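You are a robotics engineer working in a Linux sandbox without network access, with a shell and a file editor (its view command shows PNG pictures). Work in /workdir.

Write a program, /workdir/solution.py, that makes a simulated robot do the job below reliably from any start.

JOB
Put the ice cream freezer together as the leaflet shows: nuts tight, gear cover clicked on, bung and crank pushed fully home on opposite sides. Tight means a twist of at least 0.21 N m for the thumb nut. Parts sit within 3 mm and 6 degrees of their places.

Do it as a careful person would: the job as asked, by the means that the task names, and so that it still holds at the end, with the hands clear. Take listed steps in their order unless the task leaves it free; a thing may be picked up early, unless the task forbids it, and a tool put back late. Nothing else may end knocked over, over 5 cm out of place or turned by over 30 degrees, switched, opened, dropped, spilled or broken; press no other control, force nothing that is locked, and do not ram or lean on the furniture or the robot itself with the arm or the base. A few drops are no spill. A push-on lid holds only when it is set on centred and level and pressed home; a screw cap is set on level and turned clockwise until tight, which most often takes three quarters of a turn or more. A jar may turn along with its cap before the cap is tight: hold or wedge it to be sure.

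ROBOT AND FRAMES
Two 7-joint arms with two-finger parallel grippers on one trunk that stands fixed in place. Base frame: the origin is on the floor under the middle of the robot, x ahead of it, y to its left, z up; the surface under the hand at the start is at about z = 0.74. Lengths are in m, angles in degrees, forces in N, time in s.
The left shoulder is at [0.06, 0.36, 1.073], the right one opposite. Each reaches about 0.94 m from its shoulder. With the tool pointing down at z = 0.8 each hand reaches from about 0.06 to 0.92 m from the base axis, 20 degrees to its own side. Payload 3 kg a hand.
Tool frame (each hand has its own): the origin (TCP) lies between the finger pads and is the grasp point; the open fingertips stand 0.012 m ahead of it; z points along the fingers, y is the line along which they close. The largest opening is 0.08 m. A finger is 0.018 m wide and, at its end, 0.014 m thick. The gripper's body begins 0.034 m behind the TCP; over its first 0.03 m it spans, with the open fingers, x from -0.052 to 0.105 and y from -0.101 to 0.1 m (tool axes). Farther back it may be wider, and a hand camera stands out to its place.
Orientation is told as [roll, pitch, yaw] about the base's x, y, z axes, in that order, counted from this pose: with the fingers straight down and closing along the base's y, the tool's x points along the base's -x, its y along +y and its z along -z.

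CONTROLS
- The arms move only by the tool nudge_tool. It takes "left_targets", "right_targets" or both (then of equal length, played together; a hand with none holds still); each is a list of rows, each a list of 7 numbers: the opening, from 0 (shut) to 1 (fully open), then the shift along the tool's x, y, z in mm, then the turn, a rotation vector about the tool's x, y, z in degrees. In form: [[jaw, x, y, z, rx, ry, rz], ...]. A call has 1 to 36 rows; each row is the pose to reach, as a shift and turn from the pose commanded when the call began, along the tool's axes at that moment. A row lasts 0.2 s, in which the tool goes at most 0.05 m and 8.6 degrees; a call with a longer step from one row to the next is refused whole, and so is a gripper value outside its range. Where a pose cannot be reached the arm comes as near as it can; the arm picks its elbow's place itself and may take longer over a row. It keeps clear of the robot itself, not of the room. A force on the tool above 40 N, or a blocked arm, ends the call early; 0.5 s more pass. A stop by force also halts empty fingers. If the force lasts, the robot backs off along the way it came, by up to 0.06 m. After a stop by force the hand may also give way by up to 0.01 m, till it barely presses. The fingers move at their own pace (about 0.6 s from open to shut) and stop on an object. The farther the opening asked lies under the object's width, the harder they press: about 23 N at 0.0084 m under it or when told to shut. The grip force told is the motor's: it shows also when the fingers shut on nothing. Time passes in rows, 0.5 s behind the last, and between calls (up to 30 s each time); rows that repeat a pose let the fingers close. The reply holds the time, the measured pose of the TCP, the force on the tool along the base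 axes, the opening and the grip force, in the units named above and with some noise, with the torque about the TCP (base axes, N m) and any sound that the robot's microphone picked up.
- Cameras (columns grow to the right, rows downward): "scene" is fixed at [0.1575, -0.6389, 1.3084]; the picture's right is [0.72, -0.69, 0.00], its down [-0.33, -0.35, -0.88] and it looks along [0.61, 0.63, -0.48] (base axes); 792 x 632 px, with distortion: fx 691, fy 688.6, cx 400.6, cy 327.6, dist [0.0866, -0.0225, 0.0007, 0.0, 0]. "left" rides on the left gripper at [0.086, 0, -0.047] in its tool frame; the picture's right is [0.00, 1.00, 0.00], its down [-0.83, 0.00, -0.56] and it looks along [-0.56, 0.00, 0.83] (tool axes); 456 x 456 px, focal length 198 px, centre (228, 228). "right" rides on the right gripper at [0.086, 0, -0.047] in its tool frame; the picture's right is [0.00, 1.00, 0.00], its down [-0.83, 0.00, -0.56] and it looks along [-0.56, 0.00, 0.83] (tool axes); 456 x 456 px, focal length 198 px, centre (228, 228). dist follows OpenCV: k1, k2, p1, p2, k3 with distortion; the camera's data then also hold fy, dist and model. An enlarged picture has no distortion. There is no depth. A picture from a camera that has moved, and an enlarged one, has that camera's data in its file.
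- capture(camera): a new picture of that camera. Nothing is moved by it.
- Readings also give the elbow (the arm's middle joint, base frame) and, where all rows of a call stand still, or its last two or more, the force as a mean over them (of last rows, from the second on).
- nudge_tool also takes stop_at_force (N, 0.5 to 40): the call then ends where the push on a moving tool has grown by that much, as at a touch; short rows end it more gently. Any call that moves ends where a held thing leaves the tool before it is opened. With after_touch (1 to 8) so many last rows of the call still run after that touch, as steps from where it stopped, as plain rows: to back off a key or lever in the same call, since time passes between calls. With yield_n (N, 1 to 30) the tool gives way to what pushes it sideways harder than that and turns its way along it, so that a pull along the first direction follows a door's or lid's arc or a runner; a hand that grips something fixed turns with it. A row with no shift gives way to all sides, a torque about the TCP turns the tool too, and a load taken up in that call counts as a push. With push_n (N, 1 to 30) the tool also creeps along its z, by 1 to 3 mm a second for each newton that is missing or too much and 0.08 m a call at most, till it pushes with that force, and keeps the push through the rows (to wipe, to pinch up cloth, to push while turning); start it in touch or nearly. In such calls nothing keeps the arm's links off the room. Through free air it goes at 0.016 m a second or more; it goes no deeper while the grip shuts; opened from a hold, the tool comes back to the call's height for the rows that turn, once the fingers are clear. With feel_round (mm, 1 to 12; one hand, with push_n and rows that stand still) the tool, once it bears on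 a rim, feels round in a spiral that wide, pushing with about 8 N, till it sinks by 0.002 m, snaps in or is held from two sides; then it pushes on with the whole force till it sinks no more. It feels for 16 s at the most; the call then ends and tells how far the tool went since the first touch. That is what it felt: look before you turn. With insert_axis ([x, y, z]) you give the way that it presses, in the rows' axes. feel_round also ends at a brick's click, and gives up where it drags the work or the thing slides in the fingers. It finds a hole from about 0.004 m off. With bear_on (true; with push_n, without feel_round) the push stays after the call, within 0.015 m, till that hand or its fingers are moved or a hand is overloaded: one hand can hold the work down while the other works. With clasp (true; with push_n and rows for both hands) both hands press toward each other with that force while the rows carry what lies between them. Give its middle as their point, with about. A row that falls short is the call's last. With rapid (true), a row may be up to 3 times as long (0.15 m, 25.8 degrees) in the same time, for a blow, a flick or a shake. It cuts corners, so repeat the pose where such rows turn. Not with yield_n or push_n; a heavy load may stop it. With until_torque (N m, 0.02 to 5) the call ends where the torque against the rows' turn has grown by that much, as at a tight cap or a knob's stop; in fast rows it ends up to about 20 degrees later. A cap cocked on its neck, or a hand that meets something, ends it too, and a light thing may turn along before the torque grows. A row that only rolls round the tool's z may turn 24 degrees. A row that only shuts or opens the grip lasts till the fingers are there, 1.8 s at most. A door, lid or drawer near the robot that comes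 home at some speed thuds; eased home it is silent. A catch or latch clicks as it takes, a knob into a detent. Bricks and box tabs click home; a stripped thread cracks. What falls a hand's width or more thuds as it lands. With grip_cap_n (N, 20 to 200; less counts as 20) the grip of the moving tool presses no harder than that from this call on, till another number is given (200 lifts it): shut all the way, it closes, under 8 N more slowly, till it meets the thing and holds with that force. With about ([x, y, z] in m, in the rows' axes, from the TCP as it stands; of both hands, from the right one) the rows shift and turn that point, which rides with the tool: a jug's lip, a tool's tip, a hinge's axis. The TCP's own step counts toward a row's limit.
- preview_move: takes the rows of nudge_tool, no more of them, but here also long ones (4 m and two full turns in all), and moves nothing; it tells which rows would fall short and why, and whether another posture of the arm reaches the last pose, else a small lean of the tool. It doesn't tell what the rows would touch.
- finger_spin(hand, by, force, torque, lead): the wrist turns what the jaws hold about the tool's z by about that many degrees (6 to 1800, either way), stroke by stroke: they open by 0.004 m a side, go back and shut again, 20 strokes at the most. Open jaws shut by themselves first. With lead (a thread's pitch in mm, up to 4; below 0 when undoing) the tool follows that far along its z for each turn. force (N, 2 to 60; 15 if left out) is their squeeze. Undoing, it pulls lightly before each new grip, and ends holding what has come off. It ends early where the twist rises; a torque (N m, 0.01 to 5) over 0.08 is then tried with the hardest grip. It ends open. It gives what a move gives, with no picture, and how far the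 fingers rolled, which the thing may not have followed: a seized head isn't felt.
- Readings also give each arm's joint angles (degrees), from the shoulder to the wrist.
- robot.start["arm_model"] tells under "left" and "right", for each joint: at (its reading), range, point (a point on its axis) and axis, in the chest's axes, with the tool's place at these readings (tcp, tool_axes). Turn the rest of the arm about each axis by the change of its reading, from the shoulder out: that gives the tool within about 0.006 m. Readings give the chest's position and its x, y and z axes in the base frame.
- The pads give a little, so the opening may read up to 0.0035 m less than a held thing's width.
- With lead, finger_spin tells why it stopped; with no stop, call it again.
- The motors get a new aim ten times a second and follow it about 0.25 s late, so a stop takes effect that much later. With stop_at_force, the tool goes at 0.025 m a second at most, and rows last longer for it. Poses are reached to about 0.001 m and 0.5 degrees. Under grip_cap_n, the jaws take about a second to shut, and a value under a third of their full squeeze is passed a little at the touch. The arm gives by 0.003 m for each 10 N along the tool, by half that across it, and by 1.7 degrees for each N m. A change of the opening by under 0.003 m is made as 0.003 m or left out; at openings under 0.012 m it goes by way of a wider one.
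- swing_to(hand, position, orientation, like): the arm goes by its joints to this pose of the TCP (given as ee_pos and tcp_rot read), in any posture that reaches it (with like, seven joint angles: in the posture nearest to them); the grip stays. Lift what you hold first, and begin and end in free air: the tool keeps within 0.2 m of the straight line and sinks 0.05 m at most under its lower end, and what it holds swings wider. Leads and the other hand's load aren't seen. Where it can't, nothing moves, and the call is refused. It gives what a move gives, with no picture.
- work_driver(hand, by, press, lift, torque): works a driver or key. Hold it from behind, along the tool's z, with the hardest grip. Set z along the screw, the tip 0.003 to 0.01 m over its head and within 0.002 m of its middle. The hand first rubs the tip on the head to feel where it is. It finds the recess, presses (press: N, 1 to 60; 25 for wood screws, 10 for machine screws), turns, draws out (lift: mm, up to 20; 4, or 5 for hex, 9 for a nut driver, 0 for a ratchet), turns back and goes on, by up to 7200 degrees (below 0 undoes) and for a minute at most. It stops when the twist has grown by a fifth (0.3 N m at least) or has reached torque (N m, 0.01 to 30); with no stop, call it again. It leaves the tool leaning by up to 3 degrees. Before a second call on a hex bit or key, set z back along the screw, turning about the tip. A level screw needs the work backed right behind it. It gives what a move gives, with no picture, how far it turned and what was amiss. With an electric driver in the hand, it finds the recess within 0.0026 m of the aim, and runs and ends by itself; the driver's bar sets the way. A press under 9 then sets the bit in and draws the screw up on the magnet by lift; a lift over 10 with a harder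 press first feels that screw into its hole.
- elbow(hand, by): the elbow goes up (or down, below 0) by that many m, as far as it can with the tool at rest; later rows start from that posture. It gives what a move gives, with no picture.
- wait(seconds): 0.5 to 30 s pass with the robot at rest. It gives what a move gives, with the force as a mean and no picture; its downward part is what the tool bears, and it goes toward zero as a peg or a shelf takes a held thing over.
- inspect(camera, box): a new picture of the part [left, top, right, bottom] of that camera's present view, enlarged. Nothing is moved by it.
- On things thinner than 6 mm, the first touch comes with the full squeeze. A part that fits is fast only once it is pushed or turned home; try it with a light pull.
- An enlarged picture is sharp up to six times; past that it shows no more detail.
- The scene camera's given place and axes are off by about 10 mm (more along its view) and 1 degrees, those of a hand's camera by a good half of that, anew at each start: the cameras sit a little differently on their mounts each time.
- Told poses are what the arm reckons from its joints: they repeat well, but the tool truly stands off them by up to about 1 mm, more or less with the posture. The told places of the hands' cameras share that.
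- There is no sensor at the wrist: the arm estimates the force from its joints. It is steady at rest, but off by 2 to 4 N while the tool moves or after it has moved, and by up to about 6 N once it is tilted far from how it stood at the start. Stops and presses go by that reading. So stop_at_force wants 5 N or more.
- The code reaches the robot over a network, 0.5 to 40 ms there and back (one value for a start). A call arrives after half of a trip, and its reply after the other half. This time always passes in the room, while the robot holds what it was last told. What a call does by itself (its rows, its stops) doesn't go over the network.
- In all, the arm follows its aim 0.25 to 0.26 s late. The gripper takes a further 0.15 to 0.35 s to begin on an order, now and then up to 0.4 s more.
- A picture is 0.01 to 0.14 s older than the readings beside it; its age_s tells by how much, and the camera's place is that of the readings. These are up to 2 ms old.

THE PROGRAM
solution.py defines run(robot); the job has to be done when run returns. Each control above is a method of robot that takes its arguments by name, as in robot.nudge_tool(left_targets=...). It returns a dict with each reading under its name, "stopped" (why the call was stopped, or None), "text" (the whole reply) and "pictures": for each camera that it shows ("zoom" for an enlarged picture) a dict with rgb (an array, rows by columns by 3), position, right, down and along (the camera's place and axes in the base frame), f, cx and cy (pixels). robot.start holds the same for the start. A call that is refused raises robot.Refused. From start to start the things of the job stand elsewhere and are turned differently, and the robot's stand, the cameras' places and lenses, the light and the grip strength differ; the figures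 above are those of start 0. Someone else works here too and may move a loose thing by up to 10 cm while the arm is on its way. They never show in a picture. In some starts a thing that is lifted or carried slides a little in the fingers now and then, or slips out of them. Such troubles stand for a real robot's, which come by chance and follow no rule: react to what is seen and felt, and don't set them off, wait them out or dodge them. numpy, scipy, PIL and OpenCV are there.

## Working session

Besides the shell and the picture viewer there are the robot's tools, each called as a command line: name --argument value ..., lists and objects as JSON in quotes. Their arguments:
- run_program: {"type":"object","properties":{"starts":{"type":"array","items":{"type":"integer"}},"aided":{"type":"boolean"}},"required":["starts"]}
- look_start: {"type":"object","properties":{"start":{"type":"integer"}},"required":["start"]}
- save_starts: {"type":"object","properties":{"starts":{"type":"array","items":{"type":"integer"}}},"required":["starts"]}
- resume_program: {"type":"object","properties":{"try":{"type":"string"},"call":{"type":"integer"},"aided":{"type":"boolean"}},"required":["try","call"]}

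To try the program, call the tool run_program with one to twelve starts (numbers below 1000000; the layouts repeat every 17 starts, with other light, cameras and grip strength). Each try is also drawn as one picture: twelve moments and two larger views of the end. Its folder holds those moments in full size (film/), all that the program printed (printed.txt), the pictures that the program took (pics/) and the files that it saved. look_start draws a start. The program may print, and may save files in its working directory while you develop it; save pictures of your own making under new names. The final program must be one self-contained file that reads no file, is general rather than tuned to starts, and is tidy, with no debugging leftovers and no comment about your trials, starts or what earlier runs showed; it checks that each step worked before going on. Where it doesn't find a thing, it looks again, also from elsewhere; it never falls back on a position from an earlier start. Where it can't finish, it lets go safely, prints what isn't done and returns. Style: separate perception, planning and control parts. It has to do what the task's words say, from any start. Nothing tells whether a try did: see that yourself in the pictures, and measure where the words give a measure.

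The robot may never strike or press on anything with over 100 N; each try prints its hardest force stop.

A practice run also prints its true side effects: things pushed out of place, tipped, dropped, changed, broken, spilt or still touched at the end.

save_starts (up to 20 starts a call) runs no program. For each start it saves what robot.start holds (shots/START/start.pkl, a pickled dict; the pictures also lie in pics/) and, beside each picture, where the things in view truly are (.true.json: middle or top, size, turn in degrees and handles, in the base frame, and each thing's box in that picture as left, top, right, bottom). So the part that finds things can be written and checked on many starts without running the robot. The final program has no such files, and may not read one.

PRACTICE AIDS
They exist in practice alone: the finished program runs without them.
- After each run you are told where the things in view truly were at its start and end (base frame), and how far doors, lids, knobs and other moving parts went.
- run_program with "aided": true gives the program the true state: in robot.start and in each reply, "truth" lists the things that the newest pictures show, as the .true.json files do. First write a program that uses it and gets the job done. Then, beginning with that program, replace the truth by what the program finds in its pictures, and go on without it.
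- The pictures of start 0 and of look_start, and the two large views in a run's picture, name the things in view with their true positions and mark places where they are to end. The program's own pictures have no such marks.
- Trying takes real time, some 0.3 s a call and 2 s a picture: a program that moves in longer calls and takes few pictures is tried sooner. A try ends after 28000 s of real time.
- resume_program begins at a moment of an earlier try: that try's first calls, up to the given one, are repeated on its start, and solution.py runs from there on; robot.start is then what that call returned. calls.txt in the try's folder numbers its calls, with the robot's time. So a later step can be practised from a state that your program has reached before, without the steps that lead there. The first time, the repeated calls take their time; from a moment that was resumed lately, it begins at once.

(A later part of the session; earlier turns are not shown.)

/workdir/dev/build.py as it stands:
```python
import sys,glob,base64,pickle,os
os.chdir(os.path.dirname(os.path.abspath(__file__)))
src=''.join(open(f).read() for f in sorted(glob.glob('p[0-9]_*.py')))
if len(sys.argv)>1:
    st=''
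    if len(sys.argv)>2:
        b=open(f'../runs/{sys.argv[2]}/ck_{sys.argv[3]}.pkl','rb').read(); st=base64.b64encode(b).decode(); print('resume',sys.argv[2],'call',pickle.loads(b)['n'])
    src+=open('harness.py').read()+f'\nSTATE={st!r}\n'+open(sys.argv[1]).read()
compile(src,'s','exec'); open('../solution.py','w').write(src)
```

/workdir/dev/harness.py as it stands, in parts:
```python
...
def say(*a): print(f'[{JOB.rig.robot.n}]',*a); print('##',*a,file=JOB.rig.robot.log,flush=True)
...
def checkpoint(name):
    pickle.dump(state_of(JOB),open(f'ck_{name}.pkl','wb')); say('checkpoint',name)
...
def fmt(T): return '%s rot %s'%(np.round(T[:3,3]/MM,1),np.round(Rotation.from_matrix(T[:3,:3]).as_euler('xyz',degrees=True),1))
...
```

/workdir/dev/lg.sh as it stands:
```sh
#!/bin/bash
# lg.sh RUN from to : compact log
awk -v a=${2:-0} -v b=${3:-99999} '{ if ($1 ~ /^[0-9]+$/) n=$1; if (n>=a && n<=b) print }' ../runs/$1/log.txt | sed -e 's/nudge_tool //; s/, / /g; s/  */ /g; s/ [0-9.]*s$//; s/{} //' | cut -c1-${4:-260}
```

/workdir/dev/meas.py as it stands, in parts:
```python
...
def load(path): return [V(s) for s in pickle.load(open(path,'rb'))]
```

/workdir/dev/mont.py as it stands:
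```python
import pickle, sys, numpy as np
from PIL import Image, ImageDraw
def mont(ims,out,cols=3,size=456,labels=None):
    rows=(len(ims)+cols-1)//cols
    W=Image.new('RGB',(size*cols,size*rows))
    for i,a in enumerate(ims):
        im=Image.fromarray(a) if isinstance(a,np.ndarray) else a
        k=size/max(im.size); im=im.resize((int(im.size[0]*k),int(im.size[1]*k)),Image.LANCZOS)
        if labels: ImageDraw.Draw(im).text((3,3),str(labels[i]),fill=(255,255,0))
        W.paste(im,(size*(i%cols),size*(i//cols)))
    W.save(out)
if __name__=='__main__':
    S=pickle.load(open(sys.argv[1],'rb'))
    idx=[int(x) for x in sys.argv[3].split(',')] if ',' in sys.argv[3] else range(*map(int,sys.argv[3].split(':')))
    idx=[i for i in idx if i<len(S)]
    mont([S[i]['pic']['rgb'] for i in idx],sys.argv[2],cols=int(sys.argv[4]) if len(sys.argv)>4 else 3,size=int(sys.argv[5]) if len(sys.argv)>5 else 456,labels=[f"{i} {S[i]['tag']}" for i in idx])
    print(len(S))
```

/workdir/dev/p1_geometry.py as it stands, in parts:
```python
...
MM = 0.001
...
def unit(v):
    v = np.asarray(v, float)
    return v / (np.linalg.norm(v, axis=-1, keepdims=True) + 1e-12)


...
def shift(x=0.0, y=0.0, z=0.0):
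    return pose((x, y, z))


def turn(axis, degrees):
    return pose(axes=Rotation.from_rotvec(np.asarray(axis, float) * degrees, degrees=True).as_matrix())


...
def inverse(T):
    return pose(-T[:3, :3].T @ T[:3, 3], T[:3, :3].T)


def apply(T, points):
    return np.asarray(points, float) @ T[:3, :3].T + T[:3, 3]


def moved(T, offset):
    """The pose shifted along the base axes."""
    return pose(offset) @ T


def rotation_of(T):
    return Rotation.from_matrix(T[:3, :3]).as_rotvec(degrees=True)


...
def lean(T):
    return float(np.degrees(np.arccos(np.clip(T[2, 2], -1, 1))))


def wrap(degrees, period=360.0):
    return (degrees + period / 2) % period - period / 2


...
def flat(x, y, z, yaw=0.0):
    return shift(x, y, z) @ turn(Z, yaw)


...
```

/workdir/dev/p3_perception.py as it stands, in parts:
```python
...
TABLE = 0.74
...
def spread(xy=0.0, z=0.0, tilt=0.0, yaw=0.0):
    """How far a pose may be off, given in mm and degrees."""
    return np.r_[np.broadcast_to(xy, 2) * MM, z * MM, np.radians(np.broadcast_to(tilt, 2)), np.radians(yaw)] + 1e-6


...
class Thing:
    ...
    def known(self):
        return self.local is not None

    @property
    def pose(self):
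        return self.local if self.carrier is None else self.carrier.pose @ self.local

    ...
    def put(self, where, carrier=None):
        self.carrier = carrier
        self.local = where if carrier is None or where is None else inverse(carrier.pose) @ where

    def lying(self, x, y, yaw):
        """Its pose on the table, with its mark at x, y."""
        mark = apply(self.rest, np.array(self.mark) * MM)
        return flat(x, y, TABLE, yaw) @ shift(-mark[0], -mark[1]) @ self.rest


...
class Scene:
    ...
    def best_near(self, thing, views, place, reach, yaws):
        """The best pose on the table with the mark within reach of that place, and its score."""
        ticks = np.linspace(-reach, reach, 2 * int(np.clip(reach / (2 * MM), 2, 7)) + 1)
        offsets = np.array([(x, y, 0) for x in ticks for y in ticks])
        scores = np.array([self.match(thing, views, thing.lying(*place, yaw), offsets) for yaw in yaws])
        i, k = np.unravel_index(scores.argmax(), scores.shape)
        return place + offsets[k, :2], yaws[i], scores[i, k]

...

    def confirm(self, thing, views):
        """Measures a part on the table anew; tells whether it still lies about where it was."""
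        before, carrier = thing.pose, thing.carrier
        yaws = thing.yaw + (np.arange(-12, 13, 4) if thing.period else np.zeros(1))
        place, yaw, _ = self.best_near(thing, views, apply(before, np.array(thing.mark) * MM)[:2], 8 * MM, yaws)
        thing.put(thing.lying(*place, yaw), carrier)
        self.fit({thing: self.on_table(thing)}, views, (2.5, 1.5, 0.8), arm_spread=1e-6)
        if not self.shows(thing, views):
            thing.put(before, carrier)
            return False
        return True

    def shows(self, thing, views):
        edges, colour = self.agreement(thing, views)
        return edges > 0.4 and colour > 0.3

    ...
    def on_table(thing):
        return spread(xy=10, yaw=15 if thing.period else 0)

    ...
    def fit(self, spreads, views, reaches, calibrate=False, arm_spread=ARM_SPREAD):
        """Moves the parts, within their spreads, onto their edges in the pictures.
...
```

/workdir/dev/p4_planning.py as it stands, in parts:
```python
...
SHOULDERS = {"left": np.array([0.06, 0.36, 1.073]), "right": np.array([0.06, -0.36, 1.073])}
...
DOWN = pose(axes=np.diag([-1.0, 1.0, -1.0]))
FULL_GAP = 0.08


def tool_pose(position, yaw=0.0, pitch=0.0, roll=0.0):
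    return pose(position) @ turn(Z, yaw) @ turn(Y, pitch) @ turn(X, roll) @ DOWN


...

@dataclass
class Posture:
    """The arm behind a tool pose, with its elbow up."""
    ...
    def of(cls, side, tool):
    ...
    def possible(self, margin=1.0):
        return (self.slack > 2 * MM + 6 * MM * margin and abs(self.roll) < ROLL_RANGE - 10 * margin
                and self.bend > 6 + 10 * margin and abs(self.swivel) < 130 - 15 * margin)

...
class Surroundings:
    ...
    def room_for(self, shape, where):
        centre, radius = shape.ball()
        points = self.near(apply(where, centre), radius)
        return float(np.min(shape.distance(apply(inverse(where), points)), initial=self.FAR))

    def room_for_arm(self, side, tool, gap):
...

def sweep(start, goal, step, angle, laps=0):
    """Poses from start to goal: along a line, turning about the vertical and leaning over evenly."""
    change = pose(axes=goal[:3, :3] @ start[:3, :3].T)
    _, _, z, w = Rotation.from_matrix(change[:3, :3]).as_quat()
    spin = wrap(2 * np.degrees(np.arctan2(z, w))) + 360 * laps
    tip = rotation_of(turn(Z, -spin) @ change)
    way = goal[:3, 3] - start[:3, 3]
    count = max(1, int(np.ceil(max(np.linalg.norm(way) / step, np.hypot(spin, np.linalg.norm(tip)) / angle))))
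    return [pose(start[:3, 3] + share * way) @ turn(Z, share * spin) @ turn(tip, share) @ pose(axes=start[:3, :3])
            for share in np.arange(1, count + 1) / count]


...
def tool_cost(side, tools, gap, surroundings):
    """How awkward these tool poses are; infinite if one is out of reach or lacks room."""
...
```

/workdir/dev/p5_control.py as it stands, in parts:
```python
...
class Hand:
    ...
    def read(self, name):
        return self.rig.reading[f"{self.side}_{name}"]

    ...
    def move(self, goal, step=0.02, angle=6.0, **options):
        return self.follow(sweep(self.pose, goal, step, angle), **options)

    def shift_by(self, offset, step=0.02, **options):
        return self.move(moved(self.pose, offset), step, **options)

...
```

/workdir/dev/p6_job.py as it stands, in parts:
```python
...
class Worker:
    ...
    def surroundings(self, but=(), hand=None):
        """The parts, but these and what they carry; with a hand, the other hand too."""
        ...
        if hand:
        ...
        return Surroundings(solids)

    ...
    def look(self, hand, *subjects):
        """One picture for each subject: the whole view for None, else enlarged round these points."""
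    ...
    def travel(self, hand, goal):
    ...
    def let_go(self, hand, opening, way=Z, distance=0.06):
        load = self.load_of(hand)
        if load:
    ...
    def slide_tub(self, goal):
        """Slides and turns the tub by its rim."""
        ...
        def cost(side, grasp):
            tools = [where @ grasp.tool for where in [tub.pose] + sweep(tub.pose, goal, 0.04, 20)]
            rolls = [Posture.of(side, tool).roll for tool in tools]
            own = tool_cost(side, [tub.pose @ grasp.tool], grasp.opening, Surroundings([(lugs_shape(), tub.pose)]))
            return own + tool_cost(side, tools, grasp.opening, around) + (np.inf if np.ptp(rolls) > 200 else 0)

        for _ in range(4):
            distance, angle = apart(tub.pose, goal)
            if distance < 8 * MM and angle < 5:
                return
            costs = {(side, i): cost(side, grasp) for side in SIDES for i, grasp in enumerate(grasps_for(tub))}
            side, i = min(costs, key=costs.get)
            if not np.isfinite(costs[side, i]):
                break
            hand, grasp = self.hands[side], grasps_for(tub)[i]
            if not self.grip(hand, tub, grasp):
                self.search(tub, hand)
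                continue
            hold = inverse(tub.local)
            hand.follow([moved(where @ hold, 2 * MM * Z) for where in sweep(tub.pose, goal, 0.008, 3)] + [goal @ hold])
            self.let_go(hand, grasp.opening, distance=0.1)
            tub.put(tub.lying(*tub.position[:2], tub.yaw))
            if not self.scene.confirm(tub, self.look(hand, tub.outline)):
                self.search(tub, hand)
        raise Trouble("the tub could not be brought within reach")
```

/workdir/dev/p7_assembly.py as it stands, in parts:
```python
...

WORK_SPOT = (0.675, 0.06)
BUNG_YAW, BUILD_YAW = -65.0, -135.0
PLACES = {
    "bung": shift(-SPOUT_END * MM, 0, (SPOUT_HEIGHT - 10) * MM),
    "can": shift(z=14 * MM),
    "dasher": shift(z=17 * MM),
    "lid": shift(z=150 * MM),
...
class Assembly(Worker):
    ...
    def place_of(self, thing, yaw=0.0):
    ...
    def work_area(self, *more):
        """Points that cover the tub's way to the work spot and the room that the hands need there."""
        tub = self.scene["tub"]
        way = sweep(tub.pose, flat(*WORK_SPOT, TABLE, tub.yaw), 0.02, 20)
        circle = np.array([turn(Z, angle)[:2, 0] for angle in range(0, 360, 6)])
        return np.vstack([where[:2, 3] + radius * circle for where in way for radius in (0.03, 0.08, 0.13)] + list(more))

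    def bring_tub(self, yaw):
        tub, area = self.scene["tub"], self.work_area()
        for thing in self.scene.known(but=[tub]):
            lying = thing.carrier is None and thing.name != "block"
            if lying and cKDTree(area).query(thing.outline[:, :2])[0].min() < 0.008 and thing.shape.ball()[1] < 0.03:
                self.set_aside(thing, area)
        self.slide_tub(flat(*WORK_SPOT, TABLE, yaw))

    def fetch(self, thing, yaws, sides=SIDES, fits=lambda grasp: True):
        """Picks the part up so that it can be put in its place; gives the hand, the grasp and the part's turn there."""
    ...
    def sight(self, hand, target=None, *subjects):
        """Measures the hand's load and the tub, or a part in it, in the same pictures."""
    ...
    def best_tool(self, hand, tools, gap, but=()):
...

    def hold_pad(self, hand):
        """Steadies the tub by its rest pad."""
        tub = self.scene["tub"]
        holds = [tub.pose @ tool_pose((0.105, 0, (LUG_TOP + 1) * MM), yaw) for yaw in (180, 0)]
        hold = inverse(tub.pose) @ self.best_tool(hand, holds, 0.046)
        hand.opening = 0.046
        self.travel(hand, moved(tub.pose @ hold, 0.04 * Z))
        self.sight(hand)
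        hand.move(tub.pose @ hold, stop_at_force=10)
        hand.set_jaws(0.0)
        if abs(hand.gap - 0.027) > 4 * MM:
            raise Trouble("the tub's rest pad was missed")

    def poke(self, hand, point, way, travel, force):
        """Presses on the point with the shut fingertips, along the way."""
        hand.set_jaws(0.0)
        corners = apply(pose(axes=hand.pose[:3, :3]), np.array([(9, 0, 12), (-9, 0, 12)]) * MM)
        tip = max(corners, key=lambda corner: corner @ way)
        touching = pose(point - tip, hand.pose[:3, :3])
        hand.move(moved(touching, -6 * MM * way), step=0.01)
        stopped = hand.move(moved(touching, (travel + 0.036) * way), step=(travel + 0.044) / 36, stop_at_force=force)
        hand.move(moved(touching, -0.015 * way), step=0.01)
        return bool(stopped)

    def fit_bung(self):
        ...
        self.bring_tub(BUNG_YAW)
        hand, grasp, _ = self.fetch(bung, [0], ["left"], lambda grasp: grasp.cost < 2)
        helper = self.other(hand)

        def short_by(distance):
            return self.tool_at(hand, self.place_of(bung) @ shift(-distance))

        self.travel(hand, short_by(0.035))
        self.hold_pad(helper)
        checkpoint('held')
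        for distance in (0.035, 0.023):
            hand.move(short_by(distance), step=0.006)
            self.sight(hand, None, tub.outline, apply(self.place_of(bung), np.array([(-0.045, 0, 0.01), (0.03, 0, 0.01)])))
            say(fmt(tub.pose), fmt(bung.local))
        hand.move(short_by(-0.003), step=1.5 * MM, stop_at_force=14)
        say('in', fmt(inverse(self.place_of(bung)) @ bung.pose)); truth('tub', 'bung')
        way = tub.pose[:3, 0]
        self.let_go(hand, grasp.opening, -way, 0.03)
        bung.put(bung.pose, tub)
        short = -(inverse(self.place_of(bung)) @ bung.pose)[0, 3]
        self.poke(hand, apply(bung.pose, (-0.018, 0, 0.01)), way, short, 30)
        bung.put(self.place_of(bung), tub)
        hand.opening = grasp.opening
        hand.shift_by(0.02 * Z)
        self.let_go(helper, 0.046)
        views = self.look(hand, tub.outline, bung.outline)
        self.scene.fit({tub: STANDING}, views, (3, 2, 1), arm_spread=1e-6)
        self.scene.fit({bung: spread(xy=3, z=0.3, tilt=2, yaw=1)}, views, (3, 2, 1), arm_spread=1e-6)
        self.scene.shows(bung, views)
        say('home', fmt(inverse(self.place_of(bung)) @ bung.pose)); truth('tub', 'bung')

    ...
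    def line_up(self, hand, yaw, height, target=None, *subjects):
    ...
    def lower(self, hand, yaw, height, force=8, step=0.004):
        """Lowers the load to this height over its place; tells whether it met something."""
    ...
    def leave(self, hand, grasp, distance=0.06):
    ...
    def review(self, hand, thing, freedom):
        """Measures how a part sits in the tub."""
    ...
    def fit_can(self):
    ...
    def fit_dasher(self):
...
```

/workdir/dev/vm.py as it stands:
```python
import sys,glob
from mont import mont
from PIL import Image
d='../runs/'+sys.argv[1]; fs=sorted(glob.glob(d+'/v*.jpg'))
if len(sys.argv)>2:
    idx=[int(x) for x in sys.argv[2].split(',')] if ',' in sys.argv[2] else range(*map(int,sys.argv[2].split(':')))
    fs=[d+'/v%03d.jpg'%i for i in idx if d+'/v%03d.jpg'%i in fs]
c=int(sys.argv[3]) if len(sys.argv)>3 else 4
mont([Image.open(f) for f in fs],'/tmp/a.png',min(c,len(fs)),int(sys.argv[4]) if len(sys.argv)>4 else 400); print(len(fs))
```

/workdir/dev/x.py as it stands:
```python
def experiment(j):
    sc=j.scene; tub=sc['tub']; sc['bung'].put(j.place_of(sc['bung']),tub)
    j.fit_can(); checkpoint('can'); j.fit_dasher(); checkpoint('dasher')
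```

```bash
cd /workdir/dev; python3 - <<'E'
s=open('p4_planning.py').read()
old=s[s.index("def sweep(start"):s.index("@dataclass\nclass Grasp")]
new='''def spin_between(start, goal):
    """How much of the turn from one pose to the other goes about the vertical."""
    _, _, z, w = Rotation.from_matrix(goal[:3, :3] @ start[:3, :3].T).as_quat()
    return wrap(2 * np.degrees(np.arctan2(z, w)))


def upright(tool):
    return tool_pose(tool[:3, 3], spin_between(DOWN, tool))


def sweep(start, goal, step, angle, laps=0):
    """Poses from start to goal: along a line, turning about the vertical and leaning over evenly."""
    spin = spin_between(start, goal) + 360 * laps
    tip = rotation_of(turn(Z, -spin) @ pose(axes=goal[:3, :3] @ start[:3, :3].T))
    way = goal[:3, 3] - start[:3, 3]
    count = max(1, int(np.ceil(max(np.linalg.norm(way) / step, np.hypot(spin, np.linalg.norm(tip)) / angle))))
    return [pose(start[:3, 3] + share * way) @ turn(Z, share * spin) @ turn(tip, share) @ pose(axes=start[:3, :3])
            for share in np.arange(1, count + 1) / count]


def way_between(side, start, goal, step=0.015, angle=4.0):
    """The sweep that turns the way round that the wrist allows."""
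    def winding(laps):
        rolls = [Posture.of(side, tool).roll for tool in [start] + sweep(start, goal, 0.1, 30, laps)]
        return abs(np.unwrap(rolls, period=360)).max() + abs(laps)

    return sweep(start, goal, step, angle, min((0, 1, -1), key=winding))


def route_corners(side, start, goal):
    """Ways worth trying, the simplest first: straight, lifted, and lifted with the hand upright."""
    def lifted(tool, height):
        tool = moved(tool, max(height - tool[2, 3], 0) * Z)
        inward = unit((SHOULDERS[side] - tool[:3, 3]) * (1, 1, 0))
        return moved(tool, inward * max(15 * MM - Posture.of(side, tool).slack, 0) * 1.2)

    yield [start, goal]
    for height in np.arange(min(start[2, 3], goal[2, 3]) + 0.04, 1.27, 0.04):
        first, last = lifted(start, height), lifted(goal, height)
        yield [start, first, last, goal]
        if max(lean(start @ DOWN), lean(goal @ DOWN)) > 12:
            yield [start, first, lifted(upright(first), height), lifted(upright(last), height), last, goal]


def plan_route(side, start, goal, gap, load, surroundings):
    """A clear way for the hand and its load, as lists of poses; None if there is none."""
    def room(tool):
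        free = surroundings.room_for_arm(side, tool, gap)
        return min(free, surroundings.room_for(load.shape, tool @ load.local)) if load else free

    ends = [(tool[:3, 3], room(tool)) for tool in (start, goal)]
    least_bend = min([22.0] + [Posture.of(side, tool).bend - 4 for tool in (start, goal)])
    best, best_margin = None, 0.3
    for corners in route_corners(side, start, goal):
        legs = [way_between(side, a, b) for a, b in zip(corners, corners[1:]) if not np.allclose(a, b, atol=1e-4)]
        margin = 1.0
        for tool in itertools.chain(*legs):
            arm = Posture.of(side, tool)
            wanted = min([15 * MM] + [0.7 * free + 0.05 * np.linalg.norm(tool[:3, 3] - end) for end, free in ends])
            margin = min(margin, (room(tool) + MM) / (abs(wanted) + MM)) if arm.possible(0) and arm.bend > least_bend else 0
            if margin <= best_margin:
                break
        else:
            best, best_margin = legs, margin
            if margin == 1.0:
                break
    return best


'''
s=s.replace(old,new); open('p4_planning.py','w').write(s)
E
python3 build.py x.py 013_start0 bung
```

```text
resume 013_start0 call 92
```

resume_program --try "013_start0" --call 92 --aided true

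```text
start 0: the program ran to its end; ended at 143 s after 12 calls; force stops 0; side effects: none; picture: runs/015_start0/film.png
truly, at the start (base frame, m): wooden freezer tub middle [0.77, 0.102, 0.839], turned -94.0 degrees; cream can middle [0.816, 0.296, 0.81], turned -102.0 degrees; dasher middle [0.861, 0.423, 0.841], turned -85.0 degrees; can lid middle [0.674, 0.299, 0.754], turned -87.0 degrees; gear frame middle [0.75, -0.122, 0.755], turned -95.0 degrees; drive gear middle [0.661, 0.439, 0.751], turned -73.0 degrees; freezer crank middle [0.599, -0.276, 0.752], turned -83.0 degrees; wooden bung middle [0.583, 0.291, 0.75], turned -81.0 degrees; gear cover middle [0.788, -0.272, 0.761], turned 33.0 degrees; thumb nut middle [0.577, 0.187, 0.747], turned 31.0 degrees; thumb nut middle [0.595, 0.122, 0.747], turned -29.0 degrees
truly, at the end (base frame, m): wooden freezer tub middle [0.684, 0.041, 0.84], turned -123.0 degrees; cream can middle [0.816, 0.296, 0.81], turned -102.0 degrees; dasher middle [0.861, 0.423, 0.841], turned -85.0 degrees; can lid middle [0.674, 0.299, 0.754], turned -87.0 degrees; gear frame middle [0.75, -0.122, 0.755], turned -95.0 degrees; drive gear middle [0.661, 0.439, 0.751], turned -73.0 degrees; freezer crank middle [0.599, -0.276, 0.752], turned -83.0 degrees; wooden bung middle [0.745, 0.136, 0.845], turned -123.0 degrees; gear cover middle [0.788, -0.272, 0.761], turned 33.0 degrees; thumb nut middle [0.577, 0.187, 0.747], turned 31.0 degrees; thumb nut middle [0.61, 0.23, 0.747], turned -89.0 degrees; dasher block middle [0.861, 0.423, 0.751], turned -85.0 degrees; ice cream freezer leaflet middle [1.099, -0.153, 0.873], turned -91.0 degrees
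Traceback (most recent call last):
  File "solution.py", line 1784, in run
    try: experiment(JOB)
         ~~~~~~~~~~^^^^^
  File "solution.py", line 1792, in experiment
    j.fit_can(); checkpoint('can'); j.fit_dasher(); checkpoint('dasher')
    ~~~~~~~~~^^
  File "solution.py", line 1701, in fit_can
    self.bring_tub(BUILD_YAW)
    ~~~~~~~~~~~~~~^^^^^^^^^^^
  File "solution.py", line 1574, in bring_tub
    self.slide_tub(flat(*WORK_SPOT, TABLE, yaw))
    ~~~~~~~~~~~~~~^^^^^^^^^^^^^^^^^^^^^^^^^^^^^^
  File "solution.py", line 1530, in slide_tub
    self.search(tub, hand)
    ~~~~~~~~~~~^^^^^^^^^^^
  File "solution.py", line 1393, in search
    self.travel(hand, lookout)
    ~~~~~~~~~~~^^^^^^^^^^^^^^^
  File "solution.py", line 1345, in travel
    around = self.surroundings([load] if load else [], hand)
  File "solution.py", line 1326, in surroundings
    solids = [(thing.shape, thing.pose) for thing in self.scene.known(but) if thing.carrier not in but]
                            ^^^^^^^^^^
  File "solution.py", line 505, in pose
    return self.local if self.carrier is None else self.carrier.pose @ self.local
                                                   ~~~~~~~~~~~~~~~~~~^~~~~~~~~~~~
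ValueError: matmul: Input operand 0 does not have enough dimensions (has 0, gufunc core with signature (n?,k),(k,m?)->(n?,m?) requires 1)

[104] real s 25
```

```bash
cd /workdir/dev; ./lg.sh 015_start0 0 999 300; python3 vm.py 015_start0 1:30 4 400
```

```text
93 right 20 [0.6 284.3 483.9 -141.4 -4.2 3.8 91.3] -> [0.4208 -0.5008 1.1196] [-0.2 4.9 25.2] F [-1.0 -0.6 0.2] M [0.08 -0.28 0.06] gap 0.0459
94 left 23 [0.5 118.0 -33.6 -17.8 -40.8 -27.3 107.7] -> [0.6746 0.1472 0.9601] [0.2 -0.4 3.9] F [-0.8 -0.6 2.3] M [0.17 -0.19 0.05] gap 0.044
# agree tub [0.6 0.9] [680.9 62.2 740. ] rot [ 0. -0. -63.5] v1
96 left 2 [0.5 -0.1 -1.4 35.1 0.2 0.4 -0.1] -> [0.675 0.1459 0.9246] [-0.1 0.0 3.9] F [-0.9 -0.1 1.6] M [0.03 -0.32 0.06] gap 0.044
97 left 2 [0.5 -0.1 0.1 26.6 -0.1 -0.0 -0.1] {'stop_at_force': 10} -> [0.6752 0.1459 0.8983] [-0.1 -0.1 3.9] F [-0.4 0.0 1.9] M [-0.17 -0.22 0.04] gap 0.044
98 left 1 [0.5 0.1 0.1 8.3 -0.1 0.1 -0.1] {'stop_at_force': 10} -> [0.675 0.146 0.8902] [-0.1 0.0 3.9] F [-0.8 0.0 1.6] M [-0.25 -0.13 0.1] gap 0.044
99 left 2 [0.0 0.0 0.0 0.0 0.0 0.0 0.0] -> [0.6749 0.1456 0.8901] [-0.6 0.0 4.0] F [-1.1 -0.7 1.2] M [-0.48 -0.14 0.02] gap 0.0124
100 left 25 [0.0 -73.7 -58.6 0.6 -0.0 0.7 71.5] -> [0.7528 0.093 0.8903] [-1.2 0.7 -66.6] F [3.1 0.9 0.9] M [-0.48 0.22 0.63] gap 0.0159
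101 left 2 [0.5 0.0 0.0 0.0 0.0 0.0 0.0] -> [0.7527 0.093 0.8901] [-1.8 0.8 -65.8] F [-1.3 0.9 0.6] M [-0.14 -0.15 -0.13] gap 0.0443
102 left 2 [0.5 0.2 -0.5 -15.0 0.0 0.0 0.0] -> [0.7519 0.0919 0.9041] [-0.5 0.5 -67.7] F [-0.9 0.0 -1.0] M [0.03 -0.13 0.07] gap 0.0443
103 left 5 [0.5 0.7 -0.7 -85.0 0.0 0.0 0.0] -> [0.7518 0.0925 0.9891] [-0.6 0.4 -67.7] F [-1.2 -0.6 -0.3] M [-0.06 -0.33 0.05] gap 0.0443
# agree tub [0.27 0.74] [675.5 53.3 740. ] rot [ 0. 0. -129.9] v2
## real s 25
2
```

View /tmp/a.png

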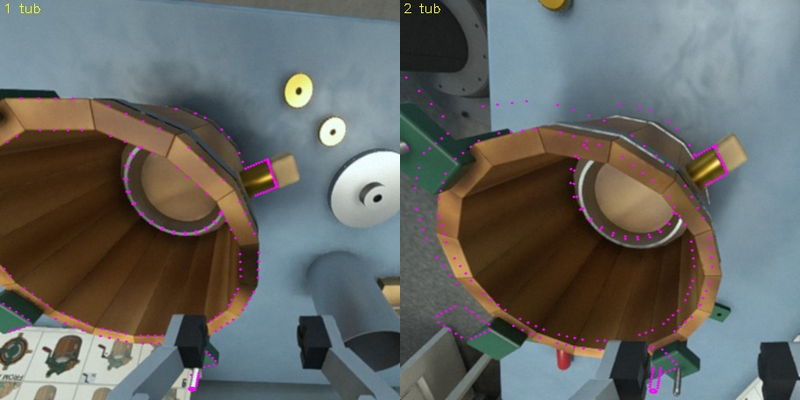

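```bash
cd /workdir/dev; python3 - <<'E'
s=open('p3_perception.py').read()
s=s.replace('''    def confirm(self, thing, views):
        """Measures a part on the table anew; tells whether it still lies about where it was."""
        before, carrier = thing.pose, thing.carrier
        yaws = thing.yaw + (np.arange(-12, 13, 4) if thing.period else np.zeros(1))
        place, yaw, _ = self.best_near(thing, views, apply(before, np.array(thing.mark) * MM)[:2], 8 * MM, yaws)
        thing.put(thing.lying(*place, yaw), carrier)
        self.fit({thing: self.on_table(thing)}, views, (2.5, 1.5, 0.8), arm_spread=1e-6)
''','''    def confirm(self, thing, views, reach=8 * MM, angle=12):
        """Measures a part on the table anew; tells whether it still lies about where it was."""
        before, carrier = thing.pose, thing.carrier
        yaws = thing.yaw + (np.arange(-angle, angle + 1, 4) if thing.period else np.zeros(1))
        place, yaw, _ = self.best_near(thing, views, apply(before, np.array(thing.mark) * MM)[:2], reach, yaws)
        thing.put(thing.lying(*place, yaw), carrier)
        self.fit({thing: self.on_table(thing)}, views, (4, 2.5, 1.5, 0.8), arm_spread=1e-6)
''')
s=s.replace('''        return self.local is not None

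''','''        return self.local is not None and getattr(self.carrier, "known", True)

''')
open('p3_perception.py','w').write(s)
s=open('p4_planning.py').read()
s+='''

def drag_twist(start, goal, hold):
    """The twist on a grip that drags the tub from start to goal, as a lever of its friction."""
    spin, way = np.radians(spin_between(start, goal)), goal[:3, 3] - start[:3, 3]
    levers = [np.cross(where[:3, :3] @ hold[:3, 3], way)[2] for where in [start] + sweep(start, goal, 0.04, 20)]
    return np.abs(TUB_FOOT ** 2 * spin - np.array(levers)).max() / np.hypot(np.linalg.norm(way), TUB_FOOT * spin)
'''
s=s.replace("FULL_GAP = 0.08\n","FULL_GAP = 0.08\nTUB_FOOT = 0.065\n")
open('p4_planning.py','w').write(s)
s=open('p6_job.py').read()
s=s.replace('''            return own + tool_cost(side, tools, grasp.opening, around) + (np.inf if np.ptp(rolls) > 200 else 0)
''','''            own += 60 * drag_twist(tub.pose, goal, grasp.tool) + (np.inf if np.ptp(rolls) > 200 else 0)
            return own + tool_cost(side, tools, grasp.opening, around)
''')
s=s.replace("if distance < 8 * MM and angle < 5:","if distance < 0.015 and angle < 7:")
s=s.replace("if not self.scene.confirm(tub, self.look(hand, tub.outline)):","if not self.scene.confirm(tub, self.look(hand, None), 0.028, 24):")
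open('p6_job.py','w').write(s)
s=open('p7_assembly.py').read()
s=s.replace('''WORK_SPOT = (0.675, 0.06)
BUNG_YAW, BUILD_YAW = -65.0, -135.0
''','''BUNG_STATION = flat(0.708, 0.085, TABLE, -68)
BUILD_STATION = flat(0.672, 0.052, TABLE, -135)
''')
s=s.replace("way = sweep(tub.pose, flat(*WORK_SPOT, TABLE, tub.yaw), 0.02, 20)","way = sweep(tub.pose, BUNG_STATION, 0.02, 20) + sweep(tub.pose, BUILD_STATION, 0.02, 20)")
s=s.replace("def bring_tub(self, yaw):","def bring_tub(self, station):").replace("self.slide_tub(flat(*WORK_SPOT, TABLE, yaw))","self.slide_tub(station)").replace("BUNG_YAW","BUNG_STATION").replace("BUILD_YAW","BUILD_STATION")
open('p7_assembly.py','w').write(s)
E
cat > x.py <<'E'
def experiment(j):
    sc=j.scene; tub=sc['tub']
    j.fit_bung(); sc['bung'].put(j.place_of(sc['bung']),tub); checkpoint('bung')
    j.fit_can(); checkpoint('can'); j.fit_dasher(); checkpoint('dasher')
E
python3 build.py x.py 011_start0 survey
```

```text
resume 011_start0 call 21
```

resume_program --try "011_start0" --call 21 --aided true

```text
start 0: the program ran to its end; ended at 205 s after 115 calls; force stops 0; side effects: none; picture: runs/016_start0/film.png
truly, at the start (base frame, m): wooden freezer tub middle [0.77, 0.102, 0.839], turned -94.0 degrees; cream can middle [0.816, 0.296, 0.81], turned -102.0 degrees; dasher middle [0.861, 0.423, 0.841], turned -85.0 degrees; can lid middle [0.674, 0.299, 0.754], turned -87.0 degrees; gear frame middle [0.75, -0.122, 0.755], turned -95.0 degrees; drive gear middle [0.661, 0.439, 0.751], turned -73.0 degrees; freezer crank middle [0.599, -0.276, 0.752], turned -83.0 degrees; wooden bung middle [0.583, 0.291, 0.75], turned -81.0 degrees; gear cover middle [0.788, -0.272, 0.761], turned 33.0 degrees; thumb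 nut middle [0.577, 0.187, 0.747], turned 31.0 degrees; thumb nut middle [0.595, 0.122, 0.747], turned -29.0 degrees
truly, at the end (base frame, m): wooden freezer tub middle [0.663, 0.045, 0.839], turned -130.0 degrees; cream can middle [0.666, 0.047, 0.824], turned -97.0 degrees; dasher middle [0.665, 0.047, 0.855], turned -131.0 degrees; can lid middle [0.674, 0.299, 0.754], turned -87.0 degrees; gear frame middle [0.75, -0.122, 0.755], turned -95.0 degrees; drive gear middle [0.661, 0.439, 0.751], turned -73.0 degrees; freezer crank middle [0.599, -0.276, 0.752], turned -83.0 degrees; wooden bung middle [0.736, 0.131, 0.845], turned -130.0 degrees; gear cover middle [0.788, -0.272, 0.761], turned 33.0 degrees; thumb nut middle [0.577, 0.187, 0.747], turned 31.0 degrees; thumb nut middle [0.61, 0.23, 0.747], turned -89.0 degrees
[62] checkpoint held
[65] [710.8  90.5 740.3] rot [  0.3  -0.  -64.9] [-1.  -0.6 21. ] rot [179.6 -42.1   0.5]
[68] [710.1  89.8 740.1] rot [  0.1  -0.  -64.9] [-0.6 -0.2 21.2] rot [179.  -41.6   0.5]
[69] in [-1.5  0.8 -0.5] rot [0.1 0.1 0.3]
[69] TRUTH wooden freezer tub [0.712, 0.084, 0.84] -65.0 0 [0.74, 0.939]
[69] TRUTH wooden bung [0.663, 0.19, 0.845] -64.0 2 [0.834, 0.855]
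[82] home [-2.2  0.  -0. ] rot [-0.1 -0.6  0.2]
[82] TRUTH wooden freezer tub [0.716, 0.074, 0.84] -65.0 0 [0.74, 0.939]
[82] TRUTH wooden bung [0.669, 0.176, 0.845] -65.0 1 [0.835, 0.855]
[82] checkpoint bung
[95] checkpoint turned
[110] lower can 0.025 [ 0.5  0.2 24.7] rot [-0.1 -0.1 -0.3] None [-0.8 -0.3 -0.2]
[111] lower can -0.004 [ 0.4 -0.4 -0.6] rot [ 0.  -0.1  0.1] None [-1.7  1.3  6.9]
[116] review can True [ 0.1  0.1 14.1] rot [  0.    0.3 135.1] tub [665.2  47.5 740.5] rot [   0.1    0.2 -130.2]
[116] TRUTH wooden freezer tub [0.663, 0.045, 0.839] -130.0 0 [0.74, 0.939]
[116] TRUTH cream can [0.666, 0.047, 0.824] -97.0 0 [0.754, 0.894]
[116] TRUTH can lid [0.674, 0.299, 0.754] -87.0 0 [0.74, 0.768]
[116] checkpoint can
[130] lower dasher 0.025 [ 0.2  0.4 25.6] rot [0.1 0.  0.1] None [-1.   0.1 -0.2]
[131] lower dasher -0.005 [ 0.2 -0.3  0.5] rot [ 0.2  0.1 -0.4] stopped in row 16 (left hand): the force on the tool changed by as much as was asked; the commanded pose now lies on the row's line, as far along as the tool got [-1.  -0.7  1.7]
[136] review dasher False [-0.3  0.8 19.1] rot [ -0.3   0.  179.5] tub [664.7  47.7 740.1] rot [   0.2   -0.1 -130.2]
[136] TRUTH wooden freezer tub [0.663, 0.045, 0.839] -130.0 0 [0.74, 0.939]
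[136] TRUTH dasher [0.665, 0.047, 0.855] -131.0 0 [0.758, 0.952]
[136] TRUTH dasher block [0.861, 0.423, 0.751] -85.0 0 [0.74, 0.762]
[136] checkpoint dasher
[136] real s 234
```

```bash
cd /workdir/dev; ./lg.sh 016_start0 69 135 230 | grep -v '^## ' | grep -E 'OTHER|agree|^(7[0-9]|9[0-2]|10[0-3]|11[1-3]|12[0-3]) '; python3 vm.py 016_start0 14:44 6 270
```

```text
69 left 18 [0.0 19.6 0.9 17.7 0.7 -0.6 0.1] {'stop_at_force': 14} -> [0.657 0.2031 0.8509] [-1.3 41.5 114.9] F [-8.0 9.1 1.0] M [-0.42 -0.37 0.08] gap 0.0194 ('OTHER' [0.7553 -0.009 0.9193] [0.0 -6.3 2.1])
70 left 2 [0.5 0.0 0.0 0.0 0.0 0.0 0.0] -> [0.6578 0.1978 0.8509] [-1.3 41.5 114.9] F [-1.7 0.2 0.5] M [-0.15 -0.2 0.18] gap 0.0405 ('OTHER' [0.7553 -0.0088 0.9193] [0.0 -5.7 2.5])
71 left 2 [0.5 -11.2 -0.2 -9.9 0.0 0.0 0.0] -> [0.6517 0.2127 0.8508] [-1.3 41.5 114.9] F [-0.4 -2.3 0.1] M [-0.04 -0.12 -0.12] gap 0.0405 ('OTHER' [0.7553 -0.0087 0.9193] [2.1 -5.1 1.2])
72 left 1 [0.5 -11.2 -0.2 -9.9 0.0 0.0 0.0] -> [0.6451 0.2258 0.8511] [-1.3 41.5 114.8] F [-0.3 -2.4 1.2] M [-0.03 -0.12 0.02] gap 0.0405 ('OTHER' [0.7552 -0.0087 0.9193] [1.3 -5.3 1.2])
73 left 2 [0.0 0.0 0.0 0.0 0.0 0.0 0.0] -> [0.6452 0.2259 0.8511] [-1.3 41.5 114.9] F [-0.2 -2.2 1.1] M [-0.05 -0.12 0.01] gap 0.0 ('OTHER' [0.7552 -0.0086 0.9193] [0.3 -5.3 2.1])
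74 left 1 [0.0 -1.8 -1.2 3.0 0.0 0.0 0.0] -> [0.6467 0.2256 0.8482] [-1.3 41.5 114.9] F [-0.8 -1.5 0.9] M [0.1 -0.01 0.08] gap 0.0 ('OTHER' [0.7552 -0.0085 0.9193] [0.8 -5.1 1.6])
75 left 35 [0.0 32.0 0.5 29.0 0.0 0.0 0.0] {'stop_at_force': 30} -> [0.663 0.199 0.8464] [-1.3 40.9 115.5] F [-11.4 22.5 0.1] M [-0.24 -0.19 0.05] gap 0.0 ('OTHER' [0.7596 -0.0175 0.9195] [6.1 -18.3 1.9])
76 left 5 [0.0 -29.7 2.5 -27.4 -0.4 0.6 0.4] -> [0.6449 0.2215 0.8483] [-1.4 42.0 114.4] F [-0.7 -2.5 -0.2] M [-0.12 -0.06 -0.03] gap 0.0
77 left 2 [0.5 13.4 -0.4 -14.9 0.0 0.0 0.0] -> [0.6454 0.2217 0.8679] [-1.4 42.0 114.3] F [-0.2 -0.8 0.2] M [-0.19 -0.1 -0.03] gap 0.04 ('OTHER' [0.7554 -0.0085 0.9194] [-2.3 -4.6 2.1])
78 right 2 [0.6 0.0 0.0 0.0 0.0 0.0 0.0] -> [0.7553 -0.0085 0.9193] [-0.1 0.2 114.8] F [-3.3 -0.4 0.8] M [0.07 -0.36 0.08] gap 0.0459
79 right 2 [0.6 0.1 -0.0 -15.0 0.0 0.0 0.0] -> [0.7538 -0.0062 0.9337] [-0.1 0.2 114.8] F [-3.9 -0.7 0.2] M [0.18 -0.47 0.14] gap 0.0459
# agree bung [0.15 0.3 ] [662.6 190.9 835. ] rot [ -0. -0.4 -64.7] v17
# agree tub [0.62 0.89] [715.3 77.8 740. ] rot [ -0. 0. -64.5] v19
90 left 2 [0.0 0.0 0.0 0.0 0.0 0.0 0.0] -> [0.7985 0.082 0.8893] [-0.9 0.0 -87.4] F [-1.7 -0.6 0.6] M [0.27 0.1 -0.01] gap 0.0124
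91 left 25 [0.0 -103.3 -99.3 1.6 -0.0 1.1 70.5] -> [0.7041 -0.0263 0.8895] [-1.0 0.8 -157.2] F [-0.9 -1.0 -0.1] M [0.51 -0.02 0.53] gap 0.0135
92 left 2 [0.5 0.0 0.0 0.0 0.0 0.0 0.0] -> [0.7051 -0.0263 0.8887] [-0.3 0.5 -157.6] F [-0.4 -0.3 1.5] M [0.01 -0.04 0.05] gap 0.0446
# agree tub [0.74 0.91] [665.2 47.8 740. ] rot [ -0. 0. -130.5] v20
# agree can [0.97 0.97] [816. 295.9 740. ] rot [ 0. -0. 0.] v21
100 left 2 [0.2 0.1 0.9 27.5 0.1 -0.1 -0.1] {'stop_at_force': 10} -> [0.8042 0.3397 0.8812] [0.1 0.1 14.9] F [-0.5 -0.2 2.0] M [0.0 -0.08 0.11] gap 0.0205
101 left 1 [0.2 -0.1 -0.2 7.2 0.1 -0.1 -0.1] {'stop_at_force': 10} -> [0.8041 0.3395 0.874] [-0.2 0.0 15.2] F [-0.9 0.3 0.8] M [-0.08 -0.16 0.05] gap 0.0205
102 left 2 [0.0 0.0 0.0 0.0 0.0 0.0 0.0] -> [0.8041 0.3392 0.874] [-0.2 0.0 15.2] F [-0.8 -0.3 0.9] M [-0.1 -0.13 0.07] gap 0.0038
103 left 3 [0.0 0.0 -0.0 -10.0 0.0 0.0 0.0] -> [0.8046 0.3394 0.8842] [0.0 0.1 15.2] F [-0.6 0.9 -3.7] M [0.02 -0.19 -0.08] gap 0.0038
# agree can [0.94 0.77] held [ -0.5 -43.4 134.4] rot [-179.7 0.1 -164.8] v22
# agree tub [0.87 0.73] [665.4 47.5 740.8] rot [ 0.1 0.1 -130.2] v23
# agree can [0.96 0.75] held [ -0.2 -42.8 134. ] rot [-179.7 -0.1 -164.8] v25
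111 left 15 [0.0 0.6 -0.1 28.6 -0.1 0.1 -0.3] {'stop_at_force': 10} -> [0.6502 0.088 0.888] [-0.4 -0.2 20.1] F [-1.7 1.3 6.9] M [0.12 0.1 -0.09] gap 0.0038
112 left 2 [0.2 0.0 0.0 0.0 0.0 0.0 0.0] -> [0.6502 0.0881 0.8881] [-0.3 -0.2 20.2] F [-0.5 0.6 2.0] M [-0.11 -0.01 -0.04] gap 0.0157
113 left 2 [0.2 -0.1 -0.1 -15.0 0.0 0.0 0.0] -> [0.65 0.0883 0.8992] [-0.3 -0.1 20.2] F [-0.1 0.1 -2.0] M [0.01 -0.26 0.05] gap 0.0157
# agree can [0.87 0.34] [665.2 47.3 754.7] rot [0. 0.1 4.9] v27
# agree dasher [0.96 0.62] [860.5 423.2 744. ] rot [-0. 0. 95.3] v29
120 left 2 [0.4 5.6 -1.1 26.7 0.5 -0.0 0.3] {'stop_at_force': 10} -> [0.8601 0.4224 0.9342] [0.0 -9.9 5.3] F [-1.6 -0.2 0.9] M [-0.05 -0.17 0.07] gap 0.0297
121 left 1 [0.4 0.7 0.7 7.2 -0.0 -0.1 -0.0] {'stop_at_force': 10} -> [0.8601 0.4236 0.9274] [0.0 -9.9 5.3] F [-1.0 -0.1 0.8] M [0.21 -0.23 0.03] gap 0.0297
122 left 2 [0.0 0.0 0.0 0.0 0.0 0.0 0.0] -> [0.8607 0.4232 0.9274] [-0.4 -10.2 5.4] F [-0.8 0.1 0.4] M [-0.03 -0.27 -0.26] gap 0.007
123 left 3 [0.0 -1.8 -0.1 -9.8 0.0 0.0 0.0] -> [0.8604 0.4233 0.9376] [-0.4 -10.2 5.4] F [-0.6 0.0 -2.4] M [-0.05 -0.2 0.0] gap 0.007
# agree dasher [0.96 0.94] held [ 31.6 0.6 180.2] rot [-170. 0.1 89.8] v30
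# agree can [0.88 0.53] [665. 47.5 754.1] rot [0. 0.1 4.9] v31
# agree dasher [0.96 0.97] held [ 34.2 0.3 180.1] rot [-169.1 -0. 90. ] v33
# agree dasher [0.88 0.06] [665.5 47.5 759.1] rot [-0.5 0.1 49.3] v35
23
```

View /tmp/a.png

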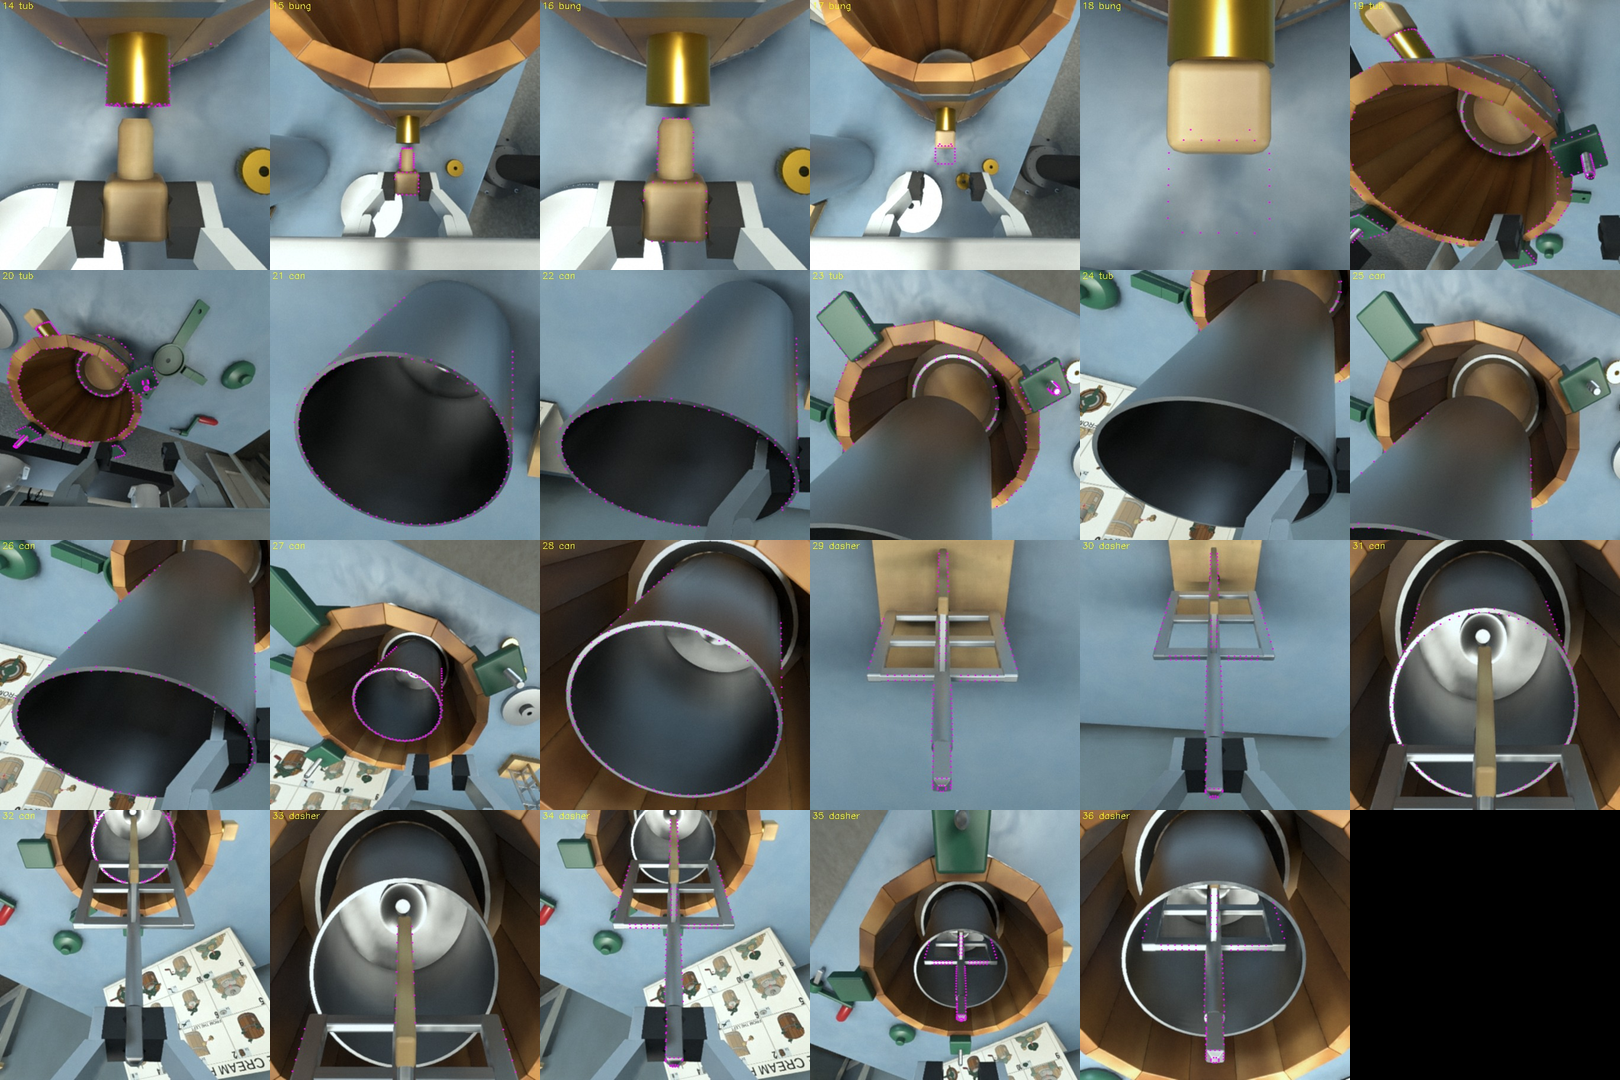

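```bash
cd /workdir/dev; python3 - <<'E'
s=open('p3_perception.py').read()
s=s.replace("return edges > 0.4 and colour > 0.3","return edges > 0.65 or (edges > 0.4 and colour > 0.3)")
open('p3_perception.py','w').write(s)
s=open('p7_assembly.py').read()
old=s[s.index("    def hold_pad"):s.index("    def poke")]
new='''    def brace(self, hand, side):
        """Sets the open fingers against the tub's wall on this side, so that it cannot slide that way."""
        tub = self.scene["tub"]
        holds = [turn(Z, side) @ tool_pose((0.096, 0, 0.155), 0, tilt) for tilt in (10, 0, -8)]
        holds = [hold @ turn(Z, flip) for hold in holds for flip in (180, 0)]
        away = turn(Z, side)[:3, 0]
        hold = inverse(tub.pose) @ self.best_tool(hand, [tub.pose @ moved(hold, 6 * MM * away) for hold in holds], 0.06)
        hand.opening = 0.06
        self.travel(hand, moved(tub.pose @ hold, 0.045 * Z))
        self.sight(hand)
        hand.move(tub.pose @ hold, stop_at_force=10)
        hand.move(tub.pose @ moved(hold, -6 * MM * away), step=0.002, stop_at_force=6)

'''
s=s.replace(old,new).replace("self.hold_pad(helper)","self.brace(helper, 0)").replace("self.let_go(helper, 0.046)","helper.shift_by(0.006 * way); helper.shift_by(0.06 * Z)")
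s=s.replace('"dasher": shift(z=17 * MM)','"dasher": shift(z=18 * MM)')
s+='''
    def fit_lid(self):
        lid = self.scene["lid"]
        hand, grasp, yaw = self.fetch(lid, range(0, 360, 15))
        self.line_up(hand, yaw, 0.072)
        self.lower(hand, yaw, 0.03, 8, 0.003)
        self.lower(hand, yaw, -0.008, 8, 0.002)
        self.leave(hand, grasp)
        self.review(hand, lid, spread(xy=1, z=5, tilt=2))

    def fit_frame(self):
        frame = self.scene["frame"]
        hand, grasp, yaw = self.fetch(frame, [0])
        say('grasp', hand.side, fmt(grasp.tool), fmt(frame.local))
        self.line_up(hand, yaw, 0.045)
        self.line_up(hand, yaw, 0.026)
        self.lower(hand, yaw, -0.004, 8, 0.002)
        self.leave(hand, grasp)
        self.review(hand, frame, spread(xy=1, z=3, tilt=2, yaw=1))
'''
open('p7_assembly.py','w').write(s)
E
cat > x.py <<'E'
def experiment(j):
    sc=j.scene; tub=sc['tub']
    j.fit_lid(); checkpoint('lid'); j.fit_frame(); checkpoint('frame')
E
python3 build.py x.py 016_start0 dasher
```

```text
resume 016_start0 call 136
```

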